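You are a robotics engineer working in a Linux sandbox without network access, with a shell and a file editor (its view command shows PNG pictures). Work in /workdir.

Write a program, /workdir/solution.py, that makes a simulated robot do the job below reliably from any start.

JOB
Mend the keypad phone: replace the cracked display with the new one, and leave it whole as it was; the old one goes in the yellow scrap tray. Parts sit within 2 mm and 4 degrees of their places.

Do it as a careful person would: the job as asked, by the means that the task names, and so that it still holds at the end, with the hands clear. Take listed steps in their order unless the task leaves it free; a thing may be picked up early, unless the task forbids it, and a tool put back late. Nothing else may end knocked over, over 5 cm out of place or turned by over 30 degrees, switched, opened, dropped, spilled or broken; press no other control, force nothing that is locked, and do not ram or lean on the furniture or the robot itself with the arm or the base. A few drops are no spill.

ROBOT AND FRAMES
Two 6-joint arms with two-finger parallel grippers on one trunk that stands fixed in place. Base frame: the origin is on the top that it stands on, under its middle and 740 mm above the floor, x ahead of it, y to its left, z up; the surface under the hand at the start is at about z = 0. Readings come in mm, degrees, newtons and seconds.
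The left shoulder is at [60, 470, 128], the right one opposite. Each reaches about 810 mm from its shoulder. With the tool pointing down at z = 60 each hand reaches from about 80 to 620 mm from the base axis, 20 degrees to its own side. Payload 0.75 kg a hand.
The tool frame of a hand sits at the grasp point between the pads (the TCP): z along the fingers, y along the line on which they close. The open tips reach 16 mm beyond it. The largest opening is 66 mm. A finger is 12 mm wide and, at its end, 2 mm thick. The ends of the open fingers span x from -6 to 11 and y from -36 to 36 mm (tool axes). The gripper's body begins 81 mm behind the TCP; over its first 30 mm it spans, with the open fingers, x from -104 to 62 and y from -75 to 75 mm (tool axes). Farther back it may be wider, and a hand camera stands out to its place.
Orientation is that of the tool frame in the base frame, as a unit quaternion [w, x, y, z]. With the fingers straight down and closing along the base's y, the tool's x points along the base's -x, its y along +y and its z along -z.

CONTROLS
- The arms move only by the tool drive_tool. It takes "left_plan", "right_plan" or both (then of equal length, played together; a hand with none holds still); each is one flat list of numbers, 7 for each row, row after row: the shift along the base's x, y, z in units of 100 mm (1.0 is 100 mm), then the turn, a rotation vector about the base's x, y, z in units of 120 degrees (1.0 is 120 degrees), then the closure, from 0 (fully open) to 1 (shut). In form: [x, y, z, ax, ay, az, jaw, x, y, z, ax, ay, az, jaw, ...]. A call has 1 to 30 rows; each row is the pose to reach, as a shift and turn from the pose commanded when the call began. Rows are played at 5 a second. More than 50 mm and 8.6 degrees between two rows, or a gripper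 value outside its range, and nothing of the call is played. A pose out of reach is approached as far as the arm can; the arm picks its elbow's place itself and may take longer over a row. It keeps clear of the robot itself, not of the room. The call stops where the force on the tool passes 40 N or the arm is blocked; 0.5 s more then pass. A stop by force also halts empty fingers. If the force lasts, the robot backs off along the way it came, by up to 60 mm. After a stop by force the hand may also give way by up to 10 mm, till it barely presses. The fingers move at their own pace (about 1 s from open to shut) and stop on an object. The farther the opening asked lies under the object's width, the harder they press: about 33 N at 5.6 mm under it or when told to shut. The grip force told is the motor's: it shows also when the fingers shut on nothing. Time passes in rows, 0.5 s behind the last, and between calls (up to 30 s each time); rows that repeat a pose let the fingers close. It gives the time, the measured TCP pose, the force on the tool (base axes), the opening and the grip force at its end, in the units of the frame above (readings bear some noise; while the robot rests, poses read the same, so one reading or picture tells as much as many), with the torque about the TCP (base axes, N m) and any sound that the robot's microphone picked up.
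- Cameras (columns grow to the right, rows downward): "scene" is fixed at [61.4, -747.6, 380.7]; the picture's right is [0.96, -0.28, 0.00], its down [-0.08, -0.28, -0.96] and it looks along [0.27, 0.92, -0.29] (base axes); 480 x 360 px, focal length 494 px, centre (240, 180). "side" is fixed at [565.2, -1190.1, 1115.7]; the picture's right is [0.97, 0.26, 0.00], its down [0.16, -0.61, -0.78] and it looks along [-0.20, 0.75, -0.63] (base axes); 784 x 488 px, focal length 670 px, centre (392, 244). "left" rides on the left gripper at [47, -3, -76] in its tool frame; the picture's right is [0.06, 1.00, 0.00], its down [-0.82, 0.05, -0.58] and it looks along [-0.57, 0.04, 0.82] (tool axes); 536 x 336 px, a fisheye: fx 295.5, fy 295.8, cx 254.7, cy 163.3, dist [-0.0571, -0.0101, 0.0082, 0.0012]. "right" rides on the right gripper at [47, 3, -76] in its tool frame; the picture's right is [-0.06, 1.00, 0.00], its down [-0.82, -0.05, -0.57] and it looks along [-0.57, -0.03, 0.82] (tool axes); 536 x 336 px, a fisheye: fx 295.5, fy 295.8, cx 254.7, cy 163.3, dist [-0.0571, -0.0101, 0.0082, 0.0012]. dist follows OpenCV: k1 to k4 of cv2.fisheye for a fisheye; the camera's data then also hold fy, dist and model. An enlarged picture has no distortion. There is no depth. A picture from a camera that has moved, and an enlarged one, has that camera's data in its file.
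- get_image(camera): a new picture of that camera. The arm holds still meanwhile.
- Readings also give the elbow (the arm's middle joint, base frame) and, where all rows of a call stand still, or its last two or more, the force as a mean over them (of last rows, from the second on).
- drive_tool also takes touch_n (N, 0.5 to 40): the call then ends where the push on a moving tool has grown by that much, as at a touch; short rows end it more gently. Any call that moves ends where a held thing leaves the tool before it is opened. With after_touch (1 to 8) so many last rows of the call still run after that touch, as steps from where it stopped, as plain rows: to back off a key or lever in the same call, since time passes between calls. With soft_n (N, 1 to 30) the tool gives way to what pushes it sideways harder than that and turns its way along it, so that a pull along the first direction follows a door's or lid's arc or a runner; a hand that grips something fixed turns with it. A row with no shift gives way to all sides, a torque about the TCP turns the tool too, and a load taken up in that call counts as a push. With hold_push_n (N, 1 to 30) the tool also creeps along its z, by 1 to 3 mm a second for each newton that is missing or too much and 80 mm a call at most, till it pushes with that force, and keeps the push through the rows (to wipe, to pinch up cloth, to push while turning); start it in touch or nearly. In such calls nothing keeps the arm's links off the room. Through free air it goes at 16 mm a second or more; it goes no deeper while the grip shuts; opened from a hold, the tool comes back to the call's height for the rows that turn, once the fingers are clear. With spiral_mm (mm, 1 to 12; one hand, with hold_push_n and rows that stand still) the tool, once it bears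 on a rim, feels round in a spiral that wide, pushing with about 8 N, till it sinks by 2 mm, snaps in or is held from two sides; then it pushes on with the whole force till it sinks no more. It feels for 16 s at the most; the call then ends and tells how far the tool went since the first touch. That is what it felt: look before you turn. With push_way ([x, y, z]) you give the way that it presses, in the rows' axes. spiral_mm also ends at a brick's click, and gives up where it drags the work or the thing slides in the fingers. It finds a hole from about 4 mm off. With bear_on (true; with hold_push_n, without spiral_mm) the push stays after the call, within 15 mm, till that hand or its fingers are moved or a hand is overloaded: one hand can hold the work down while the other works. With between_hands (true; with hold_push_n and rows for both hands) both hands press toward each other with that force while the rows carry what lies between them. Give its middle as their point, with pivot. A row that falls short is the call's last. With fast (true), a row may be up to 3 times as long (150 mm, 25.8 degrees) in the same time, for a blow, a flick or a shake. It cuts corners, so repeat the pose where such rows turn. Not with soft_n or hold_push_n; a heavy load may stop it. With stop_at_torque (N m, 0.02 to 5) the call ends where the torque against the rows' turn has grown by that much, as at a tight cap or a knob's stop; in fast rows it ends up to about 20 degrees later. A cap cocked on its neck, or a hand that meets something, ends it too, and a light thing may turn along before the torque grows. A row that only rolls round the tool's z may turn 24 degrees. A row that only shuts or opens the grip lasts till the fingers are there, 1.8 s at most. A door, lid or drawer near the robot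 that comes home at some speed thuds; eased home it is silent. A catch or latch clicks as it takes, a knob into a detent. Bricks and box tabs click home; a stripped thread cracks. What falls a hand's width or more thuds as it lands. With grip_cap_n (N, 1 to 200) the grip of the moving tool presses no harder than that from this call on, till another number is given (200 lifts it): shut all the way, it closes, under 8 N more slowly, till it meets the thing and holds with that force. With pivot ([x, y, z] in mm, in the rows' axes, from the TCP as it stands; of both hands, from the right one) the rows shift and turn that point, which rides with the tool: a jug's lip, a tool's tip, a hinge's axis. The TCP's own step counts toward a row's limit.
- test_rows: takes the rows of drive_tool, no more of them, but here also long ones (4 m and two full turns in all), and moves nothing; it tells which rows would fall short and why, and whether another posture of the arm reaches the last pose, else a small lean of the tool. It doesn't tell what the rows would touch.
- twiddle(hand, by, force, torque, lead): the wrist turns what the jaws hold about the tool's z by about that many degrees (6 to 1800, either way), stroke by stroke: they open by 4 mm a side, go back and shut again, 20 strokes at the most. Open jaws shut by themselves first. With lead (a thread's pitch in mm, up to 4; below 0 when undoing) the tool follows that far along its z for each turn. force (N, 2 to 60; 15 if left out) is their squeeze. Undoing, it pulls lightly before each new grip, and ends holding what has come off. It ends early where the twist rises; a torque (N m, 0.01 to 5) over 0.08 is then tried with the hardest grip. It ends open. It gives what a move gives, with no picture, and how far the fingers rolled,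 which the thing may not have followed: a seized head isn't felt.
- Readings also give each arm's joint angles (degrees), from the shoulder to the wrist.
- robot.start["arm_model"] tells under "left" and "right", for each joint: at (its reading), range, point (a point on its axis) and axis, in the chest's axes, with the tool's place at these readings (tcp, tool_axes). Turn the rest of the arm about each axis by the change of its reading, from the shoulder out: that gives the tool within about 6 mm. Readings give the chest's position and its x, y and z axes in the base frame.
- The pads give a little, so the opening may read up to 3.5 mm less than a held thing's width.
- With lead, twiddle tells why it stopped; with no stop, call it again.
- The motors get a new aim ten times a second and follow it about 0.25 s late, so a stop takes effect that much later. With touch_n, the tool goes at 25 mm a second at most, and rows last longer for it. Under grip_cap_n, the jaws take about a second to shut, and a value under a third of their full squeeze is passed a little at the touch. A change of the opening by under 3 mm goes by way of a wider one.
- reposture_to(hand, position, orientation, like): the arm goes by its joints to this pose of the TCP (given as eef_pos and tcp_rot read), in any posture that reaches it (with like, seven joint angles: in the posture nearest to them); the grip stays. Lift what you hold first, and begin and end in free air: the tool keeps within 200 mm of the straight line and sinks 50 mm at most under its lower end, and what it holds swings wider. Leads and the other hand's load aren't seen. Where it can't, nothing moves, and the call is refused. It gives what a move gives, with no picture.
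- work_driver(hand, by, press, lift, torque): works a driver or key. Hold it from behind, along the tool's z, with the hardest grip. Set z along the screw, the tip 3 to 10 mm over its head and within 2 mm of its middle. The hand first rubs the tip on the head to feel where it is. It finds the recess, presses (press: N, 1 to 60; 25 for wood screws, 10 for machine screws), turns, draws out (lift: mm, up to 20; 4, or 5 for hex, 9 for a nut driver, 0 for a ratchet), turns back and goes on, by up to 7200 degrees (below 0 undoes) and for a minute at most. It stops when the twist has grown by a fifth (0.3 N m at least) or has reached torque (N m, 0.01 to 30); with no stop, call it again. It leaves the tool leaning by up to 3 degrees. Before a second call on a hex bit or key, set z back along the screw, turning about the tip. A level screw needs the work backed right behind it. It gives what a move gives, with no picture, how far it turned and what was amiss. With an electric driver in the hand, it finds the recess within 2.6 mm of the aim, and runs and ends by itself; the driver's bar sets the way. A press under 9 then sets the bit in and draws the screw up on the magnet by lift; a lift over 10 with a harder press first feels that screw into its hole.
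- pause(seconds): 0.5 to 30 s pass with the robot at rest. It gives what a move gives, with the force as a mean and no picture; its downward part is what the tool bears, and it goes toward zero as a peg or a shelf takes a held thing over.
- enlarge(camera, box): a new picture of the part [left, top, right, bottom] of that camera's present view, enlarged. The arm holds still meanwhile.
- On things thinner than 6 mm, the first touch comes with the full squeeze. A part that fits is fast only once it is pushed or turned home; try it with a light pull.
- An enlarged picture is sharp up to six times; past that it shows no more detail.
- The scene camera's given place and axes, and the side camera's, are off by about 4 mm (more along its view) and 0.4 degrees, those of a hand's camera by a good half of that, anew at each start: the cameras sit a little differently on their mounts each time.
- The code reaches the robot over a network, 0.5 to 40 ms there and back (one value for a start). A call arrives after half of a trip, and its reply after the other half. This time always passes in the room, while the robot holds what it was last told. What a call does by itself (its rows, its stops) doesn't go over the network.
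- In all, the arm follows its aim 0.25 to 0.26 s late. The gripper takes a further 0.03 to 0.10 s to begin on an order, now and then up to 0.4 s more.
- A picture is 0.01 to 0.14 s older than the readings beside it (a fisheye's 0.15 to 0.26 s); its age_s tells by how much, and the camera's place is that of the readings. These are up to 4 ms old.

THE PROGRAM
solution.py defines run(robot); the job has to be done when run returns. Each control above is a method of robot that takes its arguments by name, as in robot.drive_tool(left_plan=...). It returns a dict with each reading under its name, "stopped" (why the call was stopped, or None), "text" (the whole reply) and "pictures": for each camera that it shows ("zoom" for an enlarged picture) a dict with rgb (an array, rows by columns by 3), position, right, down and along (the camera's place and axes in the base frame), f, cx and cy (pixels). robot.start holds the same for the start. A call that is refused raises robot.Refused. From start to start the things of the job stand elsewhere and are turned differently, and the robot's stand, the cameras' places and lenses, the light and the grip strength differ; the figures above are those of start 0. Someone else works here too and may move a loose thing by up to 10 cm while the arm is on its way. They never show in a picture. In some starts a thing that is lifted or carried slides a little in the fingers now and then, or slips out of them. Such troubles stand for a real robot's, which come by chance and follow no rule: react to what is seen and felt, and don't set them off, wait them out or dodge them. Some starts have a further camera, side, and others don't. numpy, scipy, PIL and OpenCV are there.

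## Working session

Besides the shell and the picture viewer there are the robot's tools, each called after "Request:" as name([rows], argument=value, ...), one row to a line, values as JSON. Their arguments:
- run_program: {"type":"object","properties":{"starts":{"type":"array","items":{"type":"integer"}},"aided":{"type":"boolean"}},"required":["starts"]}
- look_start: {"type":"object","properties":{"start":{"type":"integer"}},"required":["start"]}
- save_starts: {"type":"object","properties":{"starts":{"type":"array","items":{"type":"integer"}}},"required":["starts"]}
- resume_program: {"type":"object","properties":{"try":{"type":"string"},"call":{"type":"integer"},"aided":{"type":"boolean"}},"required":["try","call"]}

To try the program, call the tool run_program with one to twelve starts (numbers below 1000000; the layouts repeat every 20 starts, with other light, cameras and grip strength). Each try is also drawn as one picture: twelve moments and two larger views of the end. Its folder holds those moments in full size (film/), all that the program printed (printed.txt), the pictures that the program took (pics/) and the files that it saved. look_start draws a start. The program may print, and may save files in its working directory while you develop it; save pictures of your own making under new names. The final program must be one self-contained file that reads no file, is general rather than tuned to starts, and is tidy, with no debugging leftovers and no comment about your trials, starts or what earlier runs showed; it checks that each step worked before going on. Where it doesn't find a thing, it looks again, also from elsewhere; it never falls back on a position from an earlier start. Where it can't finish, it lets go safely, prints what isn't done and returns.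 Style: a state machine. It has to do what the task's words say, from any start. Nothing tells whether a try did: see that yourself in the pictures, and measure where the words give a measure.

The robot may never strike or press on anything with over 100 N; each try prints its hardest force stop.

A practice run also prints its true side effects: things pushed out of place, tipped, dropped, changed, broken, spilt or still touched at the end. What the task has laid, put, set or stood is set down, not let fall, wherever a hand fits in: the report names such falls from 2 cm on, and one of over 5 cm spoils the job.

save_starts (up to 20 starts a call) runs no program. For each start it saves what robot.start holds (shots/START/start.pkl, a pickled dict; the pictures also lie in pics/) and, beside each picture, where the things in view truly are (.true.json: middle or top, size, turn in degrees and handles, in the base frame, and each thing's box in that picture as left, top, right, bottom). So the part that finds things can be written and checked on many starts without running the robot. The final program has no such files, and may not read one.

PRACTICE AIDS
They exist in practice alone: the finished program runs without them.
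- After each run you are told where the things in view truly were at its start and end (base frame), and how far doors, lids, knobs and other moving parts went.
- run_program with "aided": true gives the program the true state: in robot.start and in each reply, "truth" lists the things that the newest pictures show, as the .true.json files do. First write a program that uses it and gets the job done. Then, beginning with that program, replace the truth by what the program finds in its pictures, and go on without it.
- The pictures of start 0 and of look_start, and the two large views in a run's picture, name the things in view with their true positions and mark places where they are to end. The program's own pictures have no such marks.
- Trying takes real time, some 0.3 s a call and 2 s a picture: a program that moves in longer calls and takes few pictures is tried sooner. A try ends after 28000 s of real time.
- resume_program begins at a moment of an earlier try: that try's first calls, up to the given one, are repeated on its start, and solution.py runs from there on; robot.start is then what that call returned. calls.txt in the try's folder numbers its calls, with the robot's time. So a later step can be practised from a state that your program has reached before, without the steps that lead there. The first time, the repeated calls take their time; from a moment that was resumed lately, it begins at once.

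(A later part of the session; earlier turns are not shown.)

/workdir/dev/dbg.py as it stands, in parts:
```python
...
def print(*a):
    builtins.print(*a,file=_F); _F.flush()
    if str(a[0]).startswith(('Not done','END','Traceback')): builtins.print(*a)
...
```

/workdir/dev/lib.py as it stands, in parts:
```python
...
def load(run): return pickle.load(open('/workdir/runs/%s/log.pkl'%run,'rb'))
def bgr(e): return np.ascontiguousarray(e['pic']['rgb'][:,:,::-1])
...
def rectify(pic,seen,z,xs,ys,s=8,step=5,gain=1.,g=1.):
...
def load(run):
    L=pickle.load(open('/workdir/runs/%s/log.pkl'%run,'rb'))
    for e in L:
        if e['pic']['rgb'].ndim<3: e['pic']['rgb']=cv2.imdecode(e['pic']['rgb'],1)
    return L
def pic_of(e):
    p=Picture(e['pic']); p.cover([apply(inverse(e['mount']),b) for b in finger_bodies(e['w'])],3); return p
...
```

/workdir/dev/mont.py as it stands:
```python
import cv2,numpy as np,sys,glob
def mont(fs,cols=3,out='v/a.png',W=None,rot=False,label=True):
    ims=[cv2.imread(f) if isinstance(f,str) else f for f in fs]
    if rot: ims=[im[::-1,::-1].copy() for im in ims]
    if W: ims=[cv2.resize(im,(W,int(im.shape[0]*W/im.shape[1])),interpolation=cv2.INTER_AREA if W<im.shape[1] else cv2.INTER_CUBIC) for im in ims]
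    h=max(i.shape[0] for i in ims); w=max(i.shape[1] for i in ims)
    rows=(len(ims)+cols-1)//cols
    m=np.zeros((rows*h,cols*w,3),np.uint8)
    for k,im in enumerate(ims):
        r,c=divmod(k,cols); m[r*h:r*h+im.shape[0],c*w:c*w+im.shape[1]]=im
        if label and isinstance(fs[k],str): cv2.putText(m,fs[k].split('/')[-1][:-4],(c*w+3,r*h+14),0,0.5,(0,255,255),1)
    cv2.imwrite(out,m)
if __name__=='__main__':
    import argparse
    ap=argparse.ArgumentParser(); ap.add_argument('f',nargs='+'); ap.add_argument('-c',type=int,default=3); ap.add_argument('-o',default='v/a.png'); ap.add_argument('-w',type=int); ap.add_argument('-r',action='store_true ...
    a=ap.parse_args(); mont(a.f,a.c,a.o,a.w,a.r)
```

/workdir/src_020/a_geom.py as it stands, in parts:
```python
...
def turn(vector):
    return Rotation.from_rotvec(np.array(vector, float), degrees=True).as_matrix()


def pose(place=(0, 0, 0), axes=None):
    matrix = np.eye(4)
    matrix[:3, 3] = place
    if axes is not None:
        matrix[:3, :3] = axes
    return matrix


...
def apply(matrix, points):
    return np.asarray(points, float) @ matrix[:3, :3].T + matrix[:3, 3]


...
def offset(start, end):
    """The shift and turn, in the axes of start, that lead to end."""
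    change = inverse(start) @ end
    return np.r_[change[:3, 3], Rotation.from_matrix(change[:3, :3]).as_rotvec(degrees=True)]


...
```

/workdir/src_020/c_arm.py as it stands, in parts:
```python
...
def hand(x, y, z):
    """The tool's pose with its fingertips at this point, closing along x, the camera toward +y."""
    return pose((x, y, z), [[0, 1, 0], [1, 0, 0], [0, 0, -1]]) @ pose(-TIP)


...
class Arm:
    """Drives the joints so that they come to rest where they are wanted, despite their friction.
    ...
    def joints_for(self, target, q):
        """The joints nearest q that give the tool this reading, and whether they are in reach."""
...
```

View /workdir/v/a.png

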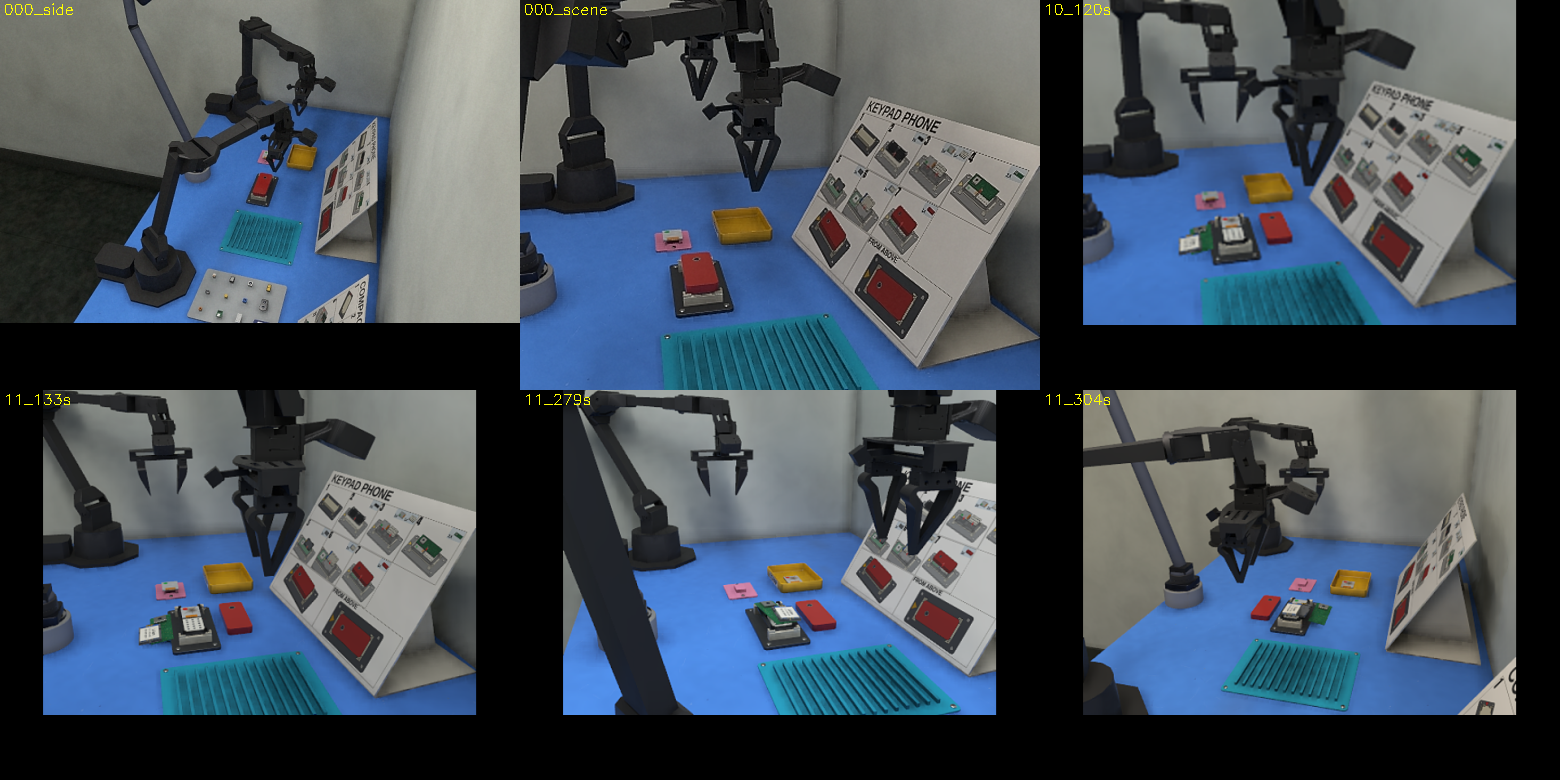

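```bash
cd /workdir && cat > /tmp/a.py <<'E'
exec(open('/workdir/dev/lib.py').read())
class R: start=pickle.load(open('/workdir/shots/0/start.pkl','rb'))
a=Arm(R,'left')
def elbow(q):
    chain=np.eye(4)
    for axis,pivot,spin in list(zip(a.axes,a.pivots,turn(a.axes*(q-a.zero)[:,None])))[:2]: chain=chain@pose(pivot-spin@pivot,spin)
    return apply(chain,a.pivots[2])
for p in [(237,375,177),(300,420,190),(300,290,190),(270,160,190),(190,330,170),(180,190,150),(233,274,58),(183,224,58),(183,165,190),(213,165,190),(263,215,190),(200,330,15),(200,330,58),(150,280,15),(150,280,58),(233,370,170)]:
    q,r=a.joints_for(hand(*p),a.q); print(p,'r=%.0f'%np.hypot(p[0]-60,p[1]-470),q,elbow(q))
print([round(pickle.load(open(f'shots/{s}/start.pkl','rb'))['left_joint angles'][1]) for s in range(20)])
print([round(pickle.load(open(f'shots/{s}/start.pkl','rb'))['left_elbow'][1]) for s in range(20)])
E
python /tmp/a.py
for s in 0 1 3 7 8; do echo == $s; grep -B400 "left the fingers" runs/021_start$s/log.txt | tail -16 | cut -c1-190; done
```

```text
(237, 375, 177) r=201 [ 29.32 -29.51 124.45  -0.04  85.07 -60.72] [-23.61 517.06 418.57]
(300, 420, 190) r=245 [ 12.77 -21.21 115.74  -0.04  85.48 -77.27] [  8.31 481.82 429.36]
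(300, 290, 190) r=300 [ 37.54 -10.49 105.9   -0.03  84.62 -52.5 ] [ 63.16 467.68 433.96]
(270, 160, 190) r=374 [ 56.27   3.66  89.78  -0.02  86.59 -33.78] [103.68 404.72 423.71]
(190, 330, 170) r=191 [ 48.01 -31.15 126.89  -0.03  84.29 -42.03] [ -9.72 547.55 415.69]
(180, 190, 150) r=305 [ 67.13  -8.15 111.23  -0.02  76.97 -22.91] [ 66.4  454.94 433.55]
(233, 274, 58) r=261 [ 49.2   -9.17 131.43  -0.03  57.77 -40.82] [ 67.2  461.77 433.79]
(183, 224, 58) r=275 [ 63.85  -6.59 128.67  -0.02  57.96 -26.19] [ 70.92 447.89 432.99]
(183, 165, 190) r=329 [ 68.33  -4.83  99.88  -0.01  85.   -21.72] [ 72.61 438.4  432.08]
(213, 165, 190) r=341 [ 63.69  -2.55  97.29  -0.02  85.3  -26.35] [ 80.48 428.7  430.48]
(263, 215, 190) r=326 [ 51.96  -5.5  100.62  -0.03  84.92 -38.08] [ 78.85 446.02 432.46]
(200, 330, 15) r=198 [ 45.89 -15.01 147.5   -0.04  47.53 -44.12] [ 46.   484.55 433.33]
(200, 330, 58) r=198 [ 45.89 -21.71 142.87  -0.04  58.87 -44.13] [ 21.28 510.05 428.89]
(150, 280, 15) r=210 [ 65.16 -12.45 145.1   -0.03  47.39 -24.86] [ 57.29 475.97 433.92]
(150, 280, 58) r=210 [ 65.16 -18.96 140.64  -0.02  58.36 -24.87] [ 42.74 507.4  431.22]
(233, 370, 170) r=200 [ 31.11 -29.56 125.83  -0.04  83.75 -58.93] [-22.33 519.79 418.48]
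[3, 3, -11, -19, -6, 7, 10, 2, 3, 12, 4, 2, 9, 0, 5, 2, 1, 5, -2, 13]
[423, 412, 469, 491, 452, 409, 408, 461, 412, 388, 419, 425, 388, 433, 415, 417, 442, 407, 449, 386]
== 0
      #35 board wit n285 s0.95 at [-84.96  21.74  -0.7   -0.48   0.79  -0.37]
      T: new display [0, 26, 24] y0 t0; circuit board [-84, 25, 3] y0 t0; block battery [-84, 5, 5] y0 t1; battery frame [-84, 7, 3] y0 t1; battery cover [84, 16, 7] y0 t0; scrap tray [105, 
PICK board with frame and battery t=219 err [ 1.64  0.04 -1.37  0.42  1.3   0.  ]
    go 223.4 [-85.06   9.73  58.  ] miss [-0.47  0.53 -2.2   0.31 -0.38  0.22] F [-1.8  4.3  0.1] w 49.8
    go 225.7 [-85.06   9.73  12.9 ] miss [-1.57  1.93 -2.3   0.23  0.35 -0.1 ] F [-1.8  1.7  0.9] w 49.8
      #36 board wit n163 s0.77 at [-84.81  22.01  -1.1    0.     1.06  -0.41]
      #36 board wit* n163 s0.77 at [-84.82  22.02  -1.08   0.02   1.09  -0.41]
    go 229.9 [-84.92  10.01  -5.1 ] miss [-1.08  0.29  5.44 -0.18  0.17 -0.06] F [-3.4  7.5  8.5] w 49.4
    go 233.7 [-80.83   8.78  14.  ] miss [ 0.3 -0.2 -0.5  0.   0.   0. ] F [-0.2 -0.5 -1.4] w 39.9
      #37 board wit n161 s0.79 at [-80.7   20.17  12.77  -0.62   0.26   0.05]
      T: new display [0, 26, 24] y0 t0; circuit board [-80, 23, 16] y1 t0; block battery [-80, 3, 18] y0 t0; battery frame [-80, 5, 17] y0 t0; battery cover [84, 16, 7] y0 t0; scrap tray [10
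FIT_IN board with frame and battery t=234 err [ 1.64  0.04 -1.37  0.42  1.3   0.  ]
    go 236.1 [-80.53   8.58  37.61] miss [ 0.4  -0.5  -0.21  0.    0.    0.  ] F [ 0.2 -0.4 -2.4] w 39.9
      >> 238.9 ['stopped in row 12 (left hand): the held thing left the tool; the commanded pose is now the measured one']
    go 238.9 [  0.16 -11.59  35.61] miss [ 0.68 -0.32 -1.46  0.03 -0.06  0.04] F [ 1.1 -1.9 -0.2] w 0.1
Setback: the board with frame and battery left the fingers
== 1
      T: new display [-30, 190, 14] y0 t0; circuit board [0, 0, 29] y0 t0; block battery [0, -19, 31] y0 t0; battery frame [0, -17, 30] y0 t0; battery cover [85, 20, 7] y0 t0; scrap tray [10
PICK board with frame and battery t=72 err [ 1.26  2.7  -0.11 -1.3   0.94  0.06]
    go 76.3 [ -0.01 -12.44  58.  ] miss [ 0.67  0.68 -1.33  0.07 -0.13 -0.04] F [-2.   5.5 -1.3] w 50.0
    go 78.3 [ -0.01 -12.44  39.  ] miss [ 0.67  0.68  0.26  0.15 -0.2   0.45] F [ 0.8 -0.3  1.4] w 50.0
      #12 jig* n124 s0.94 at [-0.28  0.25 -0.42 -0.03 -0.06  0.21]
      #12 board wit n216 s0.95 at [-0.04 -0.04 25.86 -0.28 -0.14  0.03]
    go 80.7 [ -0.03 -12.05  24.42] miss [ 0.65  1.41 -0.43  0.14 -0.16 -0.13] F [ 0.2 -0.8  0.4] w 50.0
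      >> 84.5 ['heard: pop']
    go 84.5 [-0.13 -9.98 36.5 ] miss [ 0.4   0.4  -1.2  -0.08 -0.08  0.  ] F [ 0.7 -1.6 -2.3] w 39.9
      #13 board wit n172 s0.76 at [ 0.32  0.42 39.38  0.34  0.94  0.38]
      #13 jig* n74 s0.93 at [ 0.24 -0.35 -0.11 -0.03 -0.02 -0.07]
      T: new display [-30, 190, 14] y0 t0; circuit board [0, 1, 43] y0 t0; block battery [0, -19, 44] y1 t0; battery frame [0, -17, 43] y1 t0; battery cover [85, 20, 7] y0 t0; scrap tray [10
LAY board with frame and battery t=84 err [ 1.34  2.74  0.41 -1.24  1.02 -0.09]
      >> 86.7 ['stopped in row 9 (left hand): the held thing left the tool; the commanded pose is now the measured one']
    go 86.7 [-84.04   9.96  32.98] miss [ 3.23 -1.55  1.4  -0.45 -0.35 -0.5 ] F [ 0.7 -0.5 -0.7] w 0.0
Setback: the board with frame and battery left the fingers
== 3
FIND_GOAL battery cover t=236 err [ 3.79  1.69  1.25 -0.69  1.98  0.08]
FIND_PART battery cover t=236 err [ 3.79  1.69  1.25 -0.69  1.98  0.08]
    go 240.0 [84.92 59.52 58.  ] miss [0.29 0.36 0.15 0.36 0.28 0.07] F [-2.1  2.4  0.6] w 65.9
      #36 battery c n176 s0.97 at [84.76 21.73 -0.09  0.48  0.3  -0.11]
      T: new display [0, 26, 24] y0 t0; circuit board [0, 0, 29] y0 t0; block battery [0, -20, 31] y0 t0; battery frame [0, -18, 30] y0 t0; battery cover [86, 20, 7] y0 t0; scrap tray [105, 
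PICK battery cover t=240 err [ 3.79  1.69  1.25 -0.69  1.98  0.08]
    go 243.8 [84.79 21.68 58.  ] miss [-0.64 -0.67 -1.51 -0.13  0.14 -0.14] F [-1.8  3.   0. ] w 57.5
    go 245.9 [84.79 21.68 20.41] miss [-0.84 -0.07 -1.32 -0.12  0.14  0.19] F [ 0.1 -0.4  1.6] w 57.5
      #37 battery c n151 s1.00 at [85.1  20.73 -0.33  0.25  0.23 -0.23]
    go 248.2 [85.12 20.71  5.17] miss [-0.54 -0.17  1.3   0.02  0.3  -0.18] F [-1.1 -0.8  1.8] w 57.5
    go 250.1 [85.12 20.71 17.17] miss [-0.34 -0.27 -1.3   0.27  0.22 -0.02] F [-0.1  0.1 -2. ] w 57.5
    go 252.1 [85.12 20.71  5.17] miss [-0.54  0.33 -0.3   0.03  0.14 -0.02] F [0.6 0.  0.4] w 57.5
      >> 257.1 ['stopped in row 11 (left hand): the held thing left the tool; the commanded pose is now the measured one']
    go 257.1 [84.47 21.07 24.68] miss [ 0.3  -0.7  -0.6   0.    0.16  0.16] F [-1.5  1.1  0.4] w 8.5
      T: new display [0, 26, 24] y0 t0; block battery [0, -20, 31] y0 t0; battery frame [0, -18, 30] y0 t0; battery cover [86, 20, 7] y0 t0; scrap tray [105, 215, 12] y0 t0
Setback: the battery cover left the fingers
== 7
FIND_PART board with frame and battery t=219 err [-3.56 -2.47 -2.09  1.36 -2.12 -0.19]
    go 223.0 [151.84  51.87  58.  ] miss [-0.95 -0.44 -2.19  0.33  0.45  0.03] F [-2.5  4.2 -0.3] w 65.9
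      #33 board wit n277 s0.92 at [150.53  19.86  -0.51  -1.2   -0.02  -0.02]
      T: new display [0, 26, 24] y0 t0; circuit board [149, 28, 3] y0 t0; block battery [149, 8, 5] y0 t0; battery frame [149, 10, 3] y0 t0; battery cover [82, 22, 7] y0 t0; scrap tray [106,
PICK board with frame and battery t=223 err [-3.56 -2.47 -2.09  1.36 -2.12 -0.19]
    go 227.5 [150.52   7.83  58.  ] miss [-0.29  0.18 -0.08 -0.08  0.16  0.16] F [-2.8  5.  -0.8] w 49.9
    go 229.8 [150.52   7.83  13.24] miss [ 0.01  0.28 -0.42 -0.16 -0.08  0.24] F [ 0.3 -0.4  0.7] w 49.9
      #34 board wit n202 s0.93 at [149.32  20.61  -0.67  -0.97  -0.18   0.13]
    go 232.4 [149.35   8.59  -4.67] miss [ 0.55  0.34  5.01 -0.07  0.07  0.1 ] F [-0.2  1.2 12.6] w 49.9
    go 236.3 [149.09   8.2   14.33] miss [-0.7   0.5  -3.6   0.16  0.16  0.17] F [ 0.3  0.9 -2. ] w 39.8
      #35 board wit n196 s0.90 at [148.37  21.32  10.03  -0.7   -0.19   0.21]
      T: new display [0, 26, 24] y0 t0; circuit board [148, 28, 14] y0 t0; block battery [148, 9, 15] y0 t0; battery frame [148, 11, 14] y0 t0; battery cover [82, 22, 7] y0 t0; scrap tray [1
FIT_IN board with frame and battery t=236 err [-3.56 -2.47 -2.09  1.36 -2.12 -0.19]
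      >> 238.8 ['stopped in row 9 (left hand): the held thing left the tool; the commanded pose is now the measured one']
    go 238.8 [148.36   8.77  37.56] miss [ 0.1   0.1  -2.82  0.24  0.25  0.17] F [-0.1  0.8 -0.3] w 0.0
Setback: the board with frame and battery left the fingers
== 8
      T: new display [0, 26, 24] y0 t0; circuit board [89, 55, 3] y0 t0; block battery [89, 36, 5] y0 t1; battery frame [89, 38, 3] y0 t1; battery cover [-84, 22, 7] y0 t0; scrap tray [105, 
PICK board with frame and battery t=238 err [-0.1   4.83  0.94 -2.94  1.21  0.11]
    go 242.7 [83.29 47.05 58.  ] miss [-1.01  2.02 -1.06  0.6  -0.16  0.36] F [-3.8  5.8 -0.7] w 49.7
    go 245.1 [83.29 47.05 13.16] miss [-1.31  0.52  0.17  0.12  0.17  0.11] F [ 0.9 -0.3  1.3] w 49.7
      #34 board wit n101 s0.44 at [83.6  59.03  0.7   0.98  1.16  0.04]
      #34 board wit* n201 s0.87 at [86.41 58.8   0.01  0.47  1.23  0.09]
    go 249.7 [86.4  46.81 -3.99] miss [-1.48  0.07  5.17  0.01  0.33  0.12] F [-8.   7.4  4.1] w 49.3
    go 251.7 [86.4  46.81 12.01] miss [ 0.12 -0.63  0.77  0.01  0.16 -0.04] F [ 3.7 -3.3 -0.4] w 49.7
    go 254.2 [86.4  46.81 -3.99] miss [-0.78 -0.73  5.07 -0.15  0.16 -0.03] F [ 0.2 -1.5 10.7] w 49.3
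    go 258.1 [89.57 46.6  14.63] miss [-1.   -0.3  -1.9   0.17  0.32  0.15] F [-0.3  0.2 -1.4] w 40.0
      #35 board wit n183 s0.84 at [88.33 59.47 12.1  -0.03  0.52  1.47]
      T: new display [0, 26, 24] y0 t0; circuit board [91, 56, 15] y1 t0; block battery [91, 36, 17] y1 t0; battery frame [91, 38, 16] y1 t0; battery cover [-84, 22, 7] y0 t0; scrap tray [10
FIT_IN board with frame and battery t=258 err [-0.1   4.83  0.94 -2.94  1.21  0.11]
    go 260.6 [88.48 46.29 37.64] miss [-0.6   0.1  -0.89  0.08  0.08  0.08] F [-0.3  0.3 -3. ] w 40.0
    go 263.9 [ -0.19 -13.18  35.64] miss [-1.45 -0.59 -1.49 -0.12  0.08  0.19] F [-0.9  3.9  0.3] w 33.1
Setback: the board with frame and battery left the fingers
```

```bash
cd /workdir && cat > dev/inhand.py <<'E'
exec(open('/workdir/dev/lib.py').read())
import glob
H=hand(0,0,0)
for d in sorted(glob.glob('/workdir/runs/%s_start*'%sys.argv[1]),key=lambda s:int(s.split('start')[1])):
    L=pickle.load(open(d+'/log.pkl','rb')); seqs=[]; last=None
    for e in L:
        if e['held']:
            F=[f for f in e['fits'] if f['name']==e['held']]
            o=offset(np.eye(4),H@e['mount']@F[-1]['seen'])
            if last!=e['held']: seqs.append([e['held'],[]])
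            seqs[-1][1].append(o)
        last=e['held']
    out=[]
    for n,O in seqs:
        O=np.array(O); dd=np.diff(O,axis=0)[:1]
        out.append('%s z%.1f'%(n[:4],O[0,2])+(' d(%.1f %.1f %.0f)'%tuple(dd[0,1:4]) if len(dd) else ' LOST'))
    print(d.split('_')[-1],' | '.join(out))
E
python dev/inhand.py 021; python dev/inhand.py 020 2>/dev/null | cut -c1-250
```

```text
start0 batt z-5.2 d(0.1 -0.0 0) | boar z2.1 d(-0.1 -0.2 -0) | crac z0.5 d(-0.6 -0.6 1) | new  z-0.7 d(0.2 0.5 -0) | boar z-0.7 LOST
start1 batt z-3.6 d(-0.0 -0.0 -0) | boar z4.1 LOST
start3 batt z-5.1 d(0.1 -0.1 0) | boar z1.8 d(-0.0 0.0 0) | crac z0.2 d(-0.1 -0.1 -0) | new  z-0.2 d(0.1 0.1 0) | boar z0.1 d(-0.0 -0.1 -0) | batt z-4.4 d(-0.1 0.1 -0)
start5 batt z-3.4 d(0.0 0.0 0) | boar z1.2 d(-0.0 -0.0 0) | crac z0.2 d(-0.0 -0.1 -0) | new  z-1.0 d(0.1 0.1 0) | boar z-0.1 d(0.1 0.2 0) | batt z-5.2 d(-0.0 0.1 -0) | batt z-4.7 d(0.0 -0.0 0)
start7 batt z-5.5 d(0.0 0.1 0) | boar z1.5 d(0.0 -0.1 -0) | crac z0.0 d(-0.1 -0.2 -1) | new  z-0.2 d(0.1 0.2 0) | boar z-0.5 LOST | boar z-0.7 d(-0.1 -0.1 -0) | batt z-4.0 d(-0.1 0.0 -0)
start8 batt z-3.7 d(0.1 0.0 0) | boar z3.3 d(-0.0 -0.2 -0) | crac z-0.3 d(-0.1 -0.1 -0) | new  z-0.1 d(0.2 0.3 0) | boar z-0.7 LOST
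start9 batt z-4.0 d(0.0 0.1 0) | boar z1.1 d(-0.1 -0.1 -0) | crac z0.1 d(-0.2 -0.3 -1) | new  z-0.8 d(0.2 0.4 0) | boar z-0.5 d(0.1 0.2 0) | batt z-4.9 d(-0.1 0.0 -0) | batt z-5.1 d(-0.0 -0.0 -0)
start10 batt z-5.7 d(0.1 0.0 0) | boar z2.2 d(-0.1 -0.2 -0) | crac z0.1 d(-0.1 -0.2 -0) | new  z-0.5 d(0.1 0.2 0) | boar z-0.4 d(0.0 0.1 0) | batt z-5.9 d(-0.1 0.0 -0) | batt z-5.0 d(-0.0 -0.1 -0)
start12 batt z-3.7 d(-0.0 -0.0 -0) | boar z3.6 d(-0.1 -0.1 0) | crac z0.1 d(-0.1 -0.2 -0) | new  z-0.9 d(0.1 0.2 0) | boar z-0.3 d(0.1 0.1 0) | boar z2.5 d(0.0 0.0 0) | batt z-3.9 d(-0.1 -0.0 -0) | batt z-3.9 d(-0.0 -0.0 -0)
start13 batt z-4.6 d(0.0 0.0 0) | boar z2.1 d(-0.1 -0.1 -0) | crac z0.1 d(-0.1 -0.1 -0) | new  z-1.2 d(-0.4 -0.0 2) | boar z-0.4 d(0.1 0.1 0) | batt z-3.8 d(-0.1 -0.1 -0) | batt z-4.4 d(-0.0 0.2 -0)
start15 batt z-5.1 d(0.0 0.0 0) | boar z2.2 d(-0.0 -0.1 -0) | crac z0.2 d(-0.0 -0.1 -0) | new  z-1.4 d(0.0 0.0 0) | boar z-0.3 d(0.0 0.0 -0) | batt z-2.6 d(-0.0 -0.0 -0)
start18 batt z-4.5 d(0.1 -0.0 0) | boar z1.8 d(-0.1 -0.2 -0) | crac z-0.1 d(-0.1 -0.2 -0) | new  z-0.4 d(0.2 0.3 0) | boar z-0.1 d(0.1 0.2 0) | batt z-5.1 d(-0.1 -0.0 -0) | batt z-4.9 d(0.0 0.0 -0)
start0 
start1 
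start2 batt z-5.0 d(0.1 0.1 0) | boar z0.9 d(-0.0 -0.1 -0) | crac z0.1 d(-0.4 -0.4 -0) | new  z-0.8 d(0.3 0.4 0) | new  z0.1 d(0.0 0.1 0) | new  z0.1 d(0.0 0.1 0) | boar z-0.6 d(0.0 0.1 0) | batt z-5.2 d(-0.0 0.1 -0)
start3 batt z-5.4 d(0.0 -0.1 0) | boar z2.8 LOST
start4 batt z-4.8 d(0.1 0.0 0) | boar z2.5 d(0.0 0.0 -0) | crac z0.4 d(-0.2 -0.3 -0) | new  z-0.2 d(0.1 0.2 -0) | boar z0.3 d(0.1 0.5 1) | batt z-5.8 d(-0.1 -0.1 -0)
start5 batt z-6.1 d(0.0 0.0 0) | boar z1.6 d(-0.0 -0.1 -0)
start6 batt z-3.6 d(0.0 0.0 0) | boar z3.2 d(-0.0 -0.1 -0) | crac z0.3 d(-0.2 -0.3 -0) | new  z-0.2 d(0.2 0.2 0) | boar z-0.3 d(0.1 0.1 0) | batt z-3.5 d(-0.0 -0.1 -0)
start7 
```

```bash
cd /workdir && cat > /tmp/a.py <<'E'
exec(open('dev/lib.py').read())
L=load('021_start15')
ims=[]
idx=[i for i,e in enumerate(L) if e['state']=='check' and any(f['name']=='new display' for f in e['fits'])]
e=L[idx[0]]; p=pic_of(e); seen=[f for f in e['fits'] if f['name']=='jig'][-1]['seen']
for z in (22,29): ims.append(rectify(p,seen,z,(-35,35),(-65,65),s=7,gain=1.6,g=.6))
im=bgr(e); ims.append(np.clip((im/255.*1.6)**.6*255,0,255).astype(np.uint8)[:, 120:-120]); print(im.shape)
mont(ims,3)
ims=[]
for r in ('021_start0','021_start1','021_start8'):
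    L=load(r); k=[i for i,e in enumerate(L) if e['held']][-1]
    ims+= [bgr(L[k+1]),bgr(L[k+2])]
mont([ims[i] for i in (0,2,4,1,3,5)],3,out='v/b.png',W=480)
E
python /tmp/a.py; grep -c . runs/021_start12/log.txt; grep -A22 "FIT_IN board" runs/021_start12/log.txt | head -34 | cut -c1-140
```

```text
(536, 536, 3)
342
FIT_IN board with frame and battery t=232 err [-2.09 -4.61 -2.82  2.61 -2.09 -0.06]
    go 234.1 [-89.25   8.47  37.3 ] miss [ 0.1  -0.9   0.99  0.    0.01 -0.32] F [ 1.9 -1.  -1.8] w 39.8
    go 237.2 [  0.14 -11.44  35.3 ] miss [-1.25 -0.32 -2.24  0.28 -0.02  0.09] F [-2.8  5.7 -0.6] w 39.8
      #36 board wit n163 s0.77 at [-1.27 -0.08 32.95  0.34  0.03  0.06]
      #36 jig* n97 s0.93 at [-2.36  0.12  0.15  0.24  0.15 -0.11]
    go 239.2 [  0.14 -11.52  26.2 ] miss [ 0.11  0.18  1.97  0.03 -0.03 -0.16] F [-1.4  1.1  4.1] w 39.8
      #37 board wit n160 s0.75 at [ 0.17  0.2  27.98 -0.09  0.01 -0.16]
      #37 jig* n105 s0.94 at [-0.14 -0.01 -0.04 -0.04 -0.03  0.  ]
    go 241.0 [ -0.13 -11.67  24.23] miss [ 0.33  0.24  2.88 -0.01 -0.09 -0.13] F [-1.5  1.1  4.7] w 39.8
      #38 board wit n160 s0.76 at [ 0.09  0.18 27.15 -0.78  0.02  0.01]
      #38 jig* n105 s0.94 at [-0.05  0.06 -0.04  0.06 -0.01  0.03]
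PUSH board with frame and battery t=241 err [ 0.37 -4.39 -2.81  2.35 -2.22  0.02]
    go 242.8 [  0.3  -11.48  21.16] miss [-0.1   0.1   5.   -0.24 -0.09 -0.01] F [-2.1  3.   7.6] w 39.8
    go 244.8 [  0.3  -11.48  17.16] miss [-0.1   0.    8.9  -0.4  -0.09 -0.01] F [-0.8  0.2 13.1] w 39.8
    go 246.9 [  0.3  -11.48  13.16] miss [-0.1   0.1  12.7  -0.72 -0.27 -0.02] F [-3.3  7.6 13.1] w 39.8
    go 250.8 [  3.47 -11.72  47.31] miss [ 1.1  -0.4  -0.6   0.09 -0.24  0.08] F [ 0.4 -0.2 -1.8] w 49.9
CHECK board with frame and battery t=251 err [ 0.37 -4.39 -2.81  2.35 -2.22  0.02]
    go 253.8 [  4.59 -12.27  58.  ] miss [ 0.3   0.   -1.09  0.16  0.17 -0.08] F [ 0.9 -0.9 -1.8] w 65.9
    go 256.1 [ 0.15 32.05 65.29] miss [ 0.87  0.16  1.4   0.18 -0.18 -0.06] F [ 2.1 -5.7  0.1] w 65.9
      #39 jig* n247 s0.99 at [ 2.95  0.18  0.22 -0.1  -0.14  0.14]
      #39 board wit n275 s0.92 at [-0.15 -0.33 25.47 -0.4  -0.02 -0.17]
      T: new display [0, 26, 24] y0 t0; circuit board [0, 0, 29] y0 t0; block battery [0, -20, 31] y0 t0; battery frame [0, -17, 30] y0 t0; 
PRESS board with frame and battery t=256 err [-2.28 -4.88 -2.98  2.44 -2.08 -0.12]
--
FIT_IN board with frame and battery t=307 err [ 0.28 -4.75 -3.19  2.42 -2.28  0.09]
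    go 309.5 [ -0.28 -10.77  32.38] miss [ 0.85  0.4   0.57 -0.19 -0.13  0.03] F [-1.6  2.5  0.5] w 39.8
      #43 board wit n128 s0.62 at [ 0.88  0.3  35.54 -0.15 -0.02  0.03]
      #43 board wit* n129 s0.62 at [ 0.88  0.3  35.54 -0.15  0.01  0.03]
      #43 jig* n75 s0.94 at [-0.13 -0.41 -0.36 -0.15 -0.1  -0.05]
    go 312.5 [ -0.26 -10.78  23.36] miss [ 0.57  0.29  0.9  -0.08 -0.14  0.08] F [-1.2  2.7  3.2] w 39.8
      #44 board wit n130 s0.62 at [ 0.6   0.18 27.08  0.42 -0.23  0.07]
      #44 board wit* n130 s0.62 at [ 0.6   0.18 27.08  0.42 -0.26  0.07]
      #44 jig* n106 s0.95 at [ 0.37  0.05 -0.05  0.21 -0.05  0.15]
PUSH board with frame and battery t=312 err [ 0.11 -4.37 -2.77  2.34 -2.14 -0.01]
```

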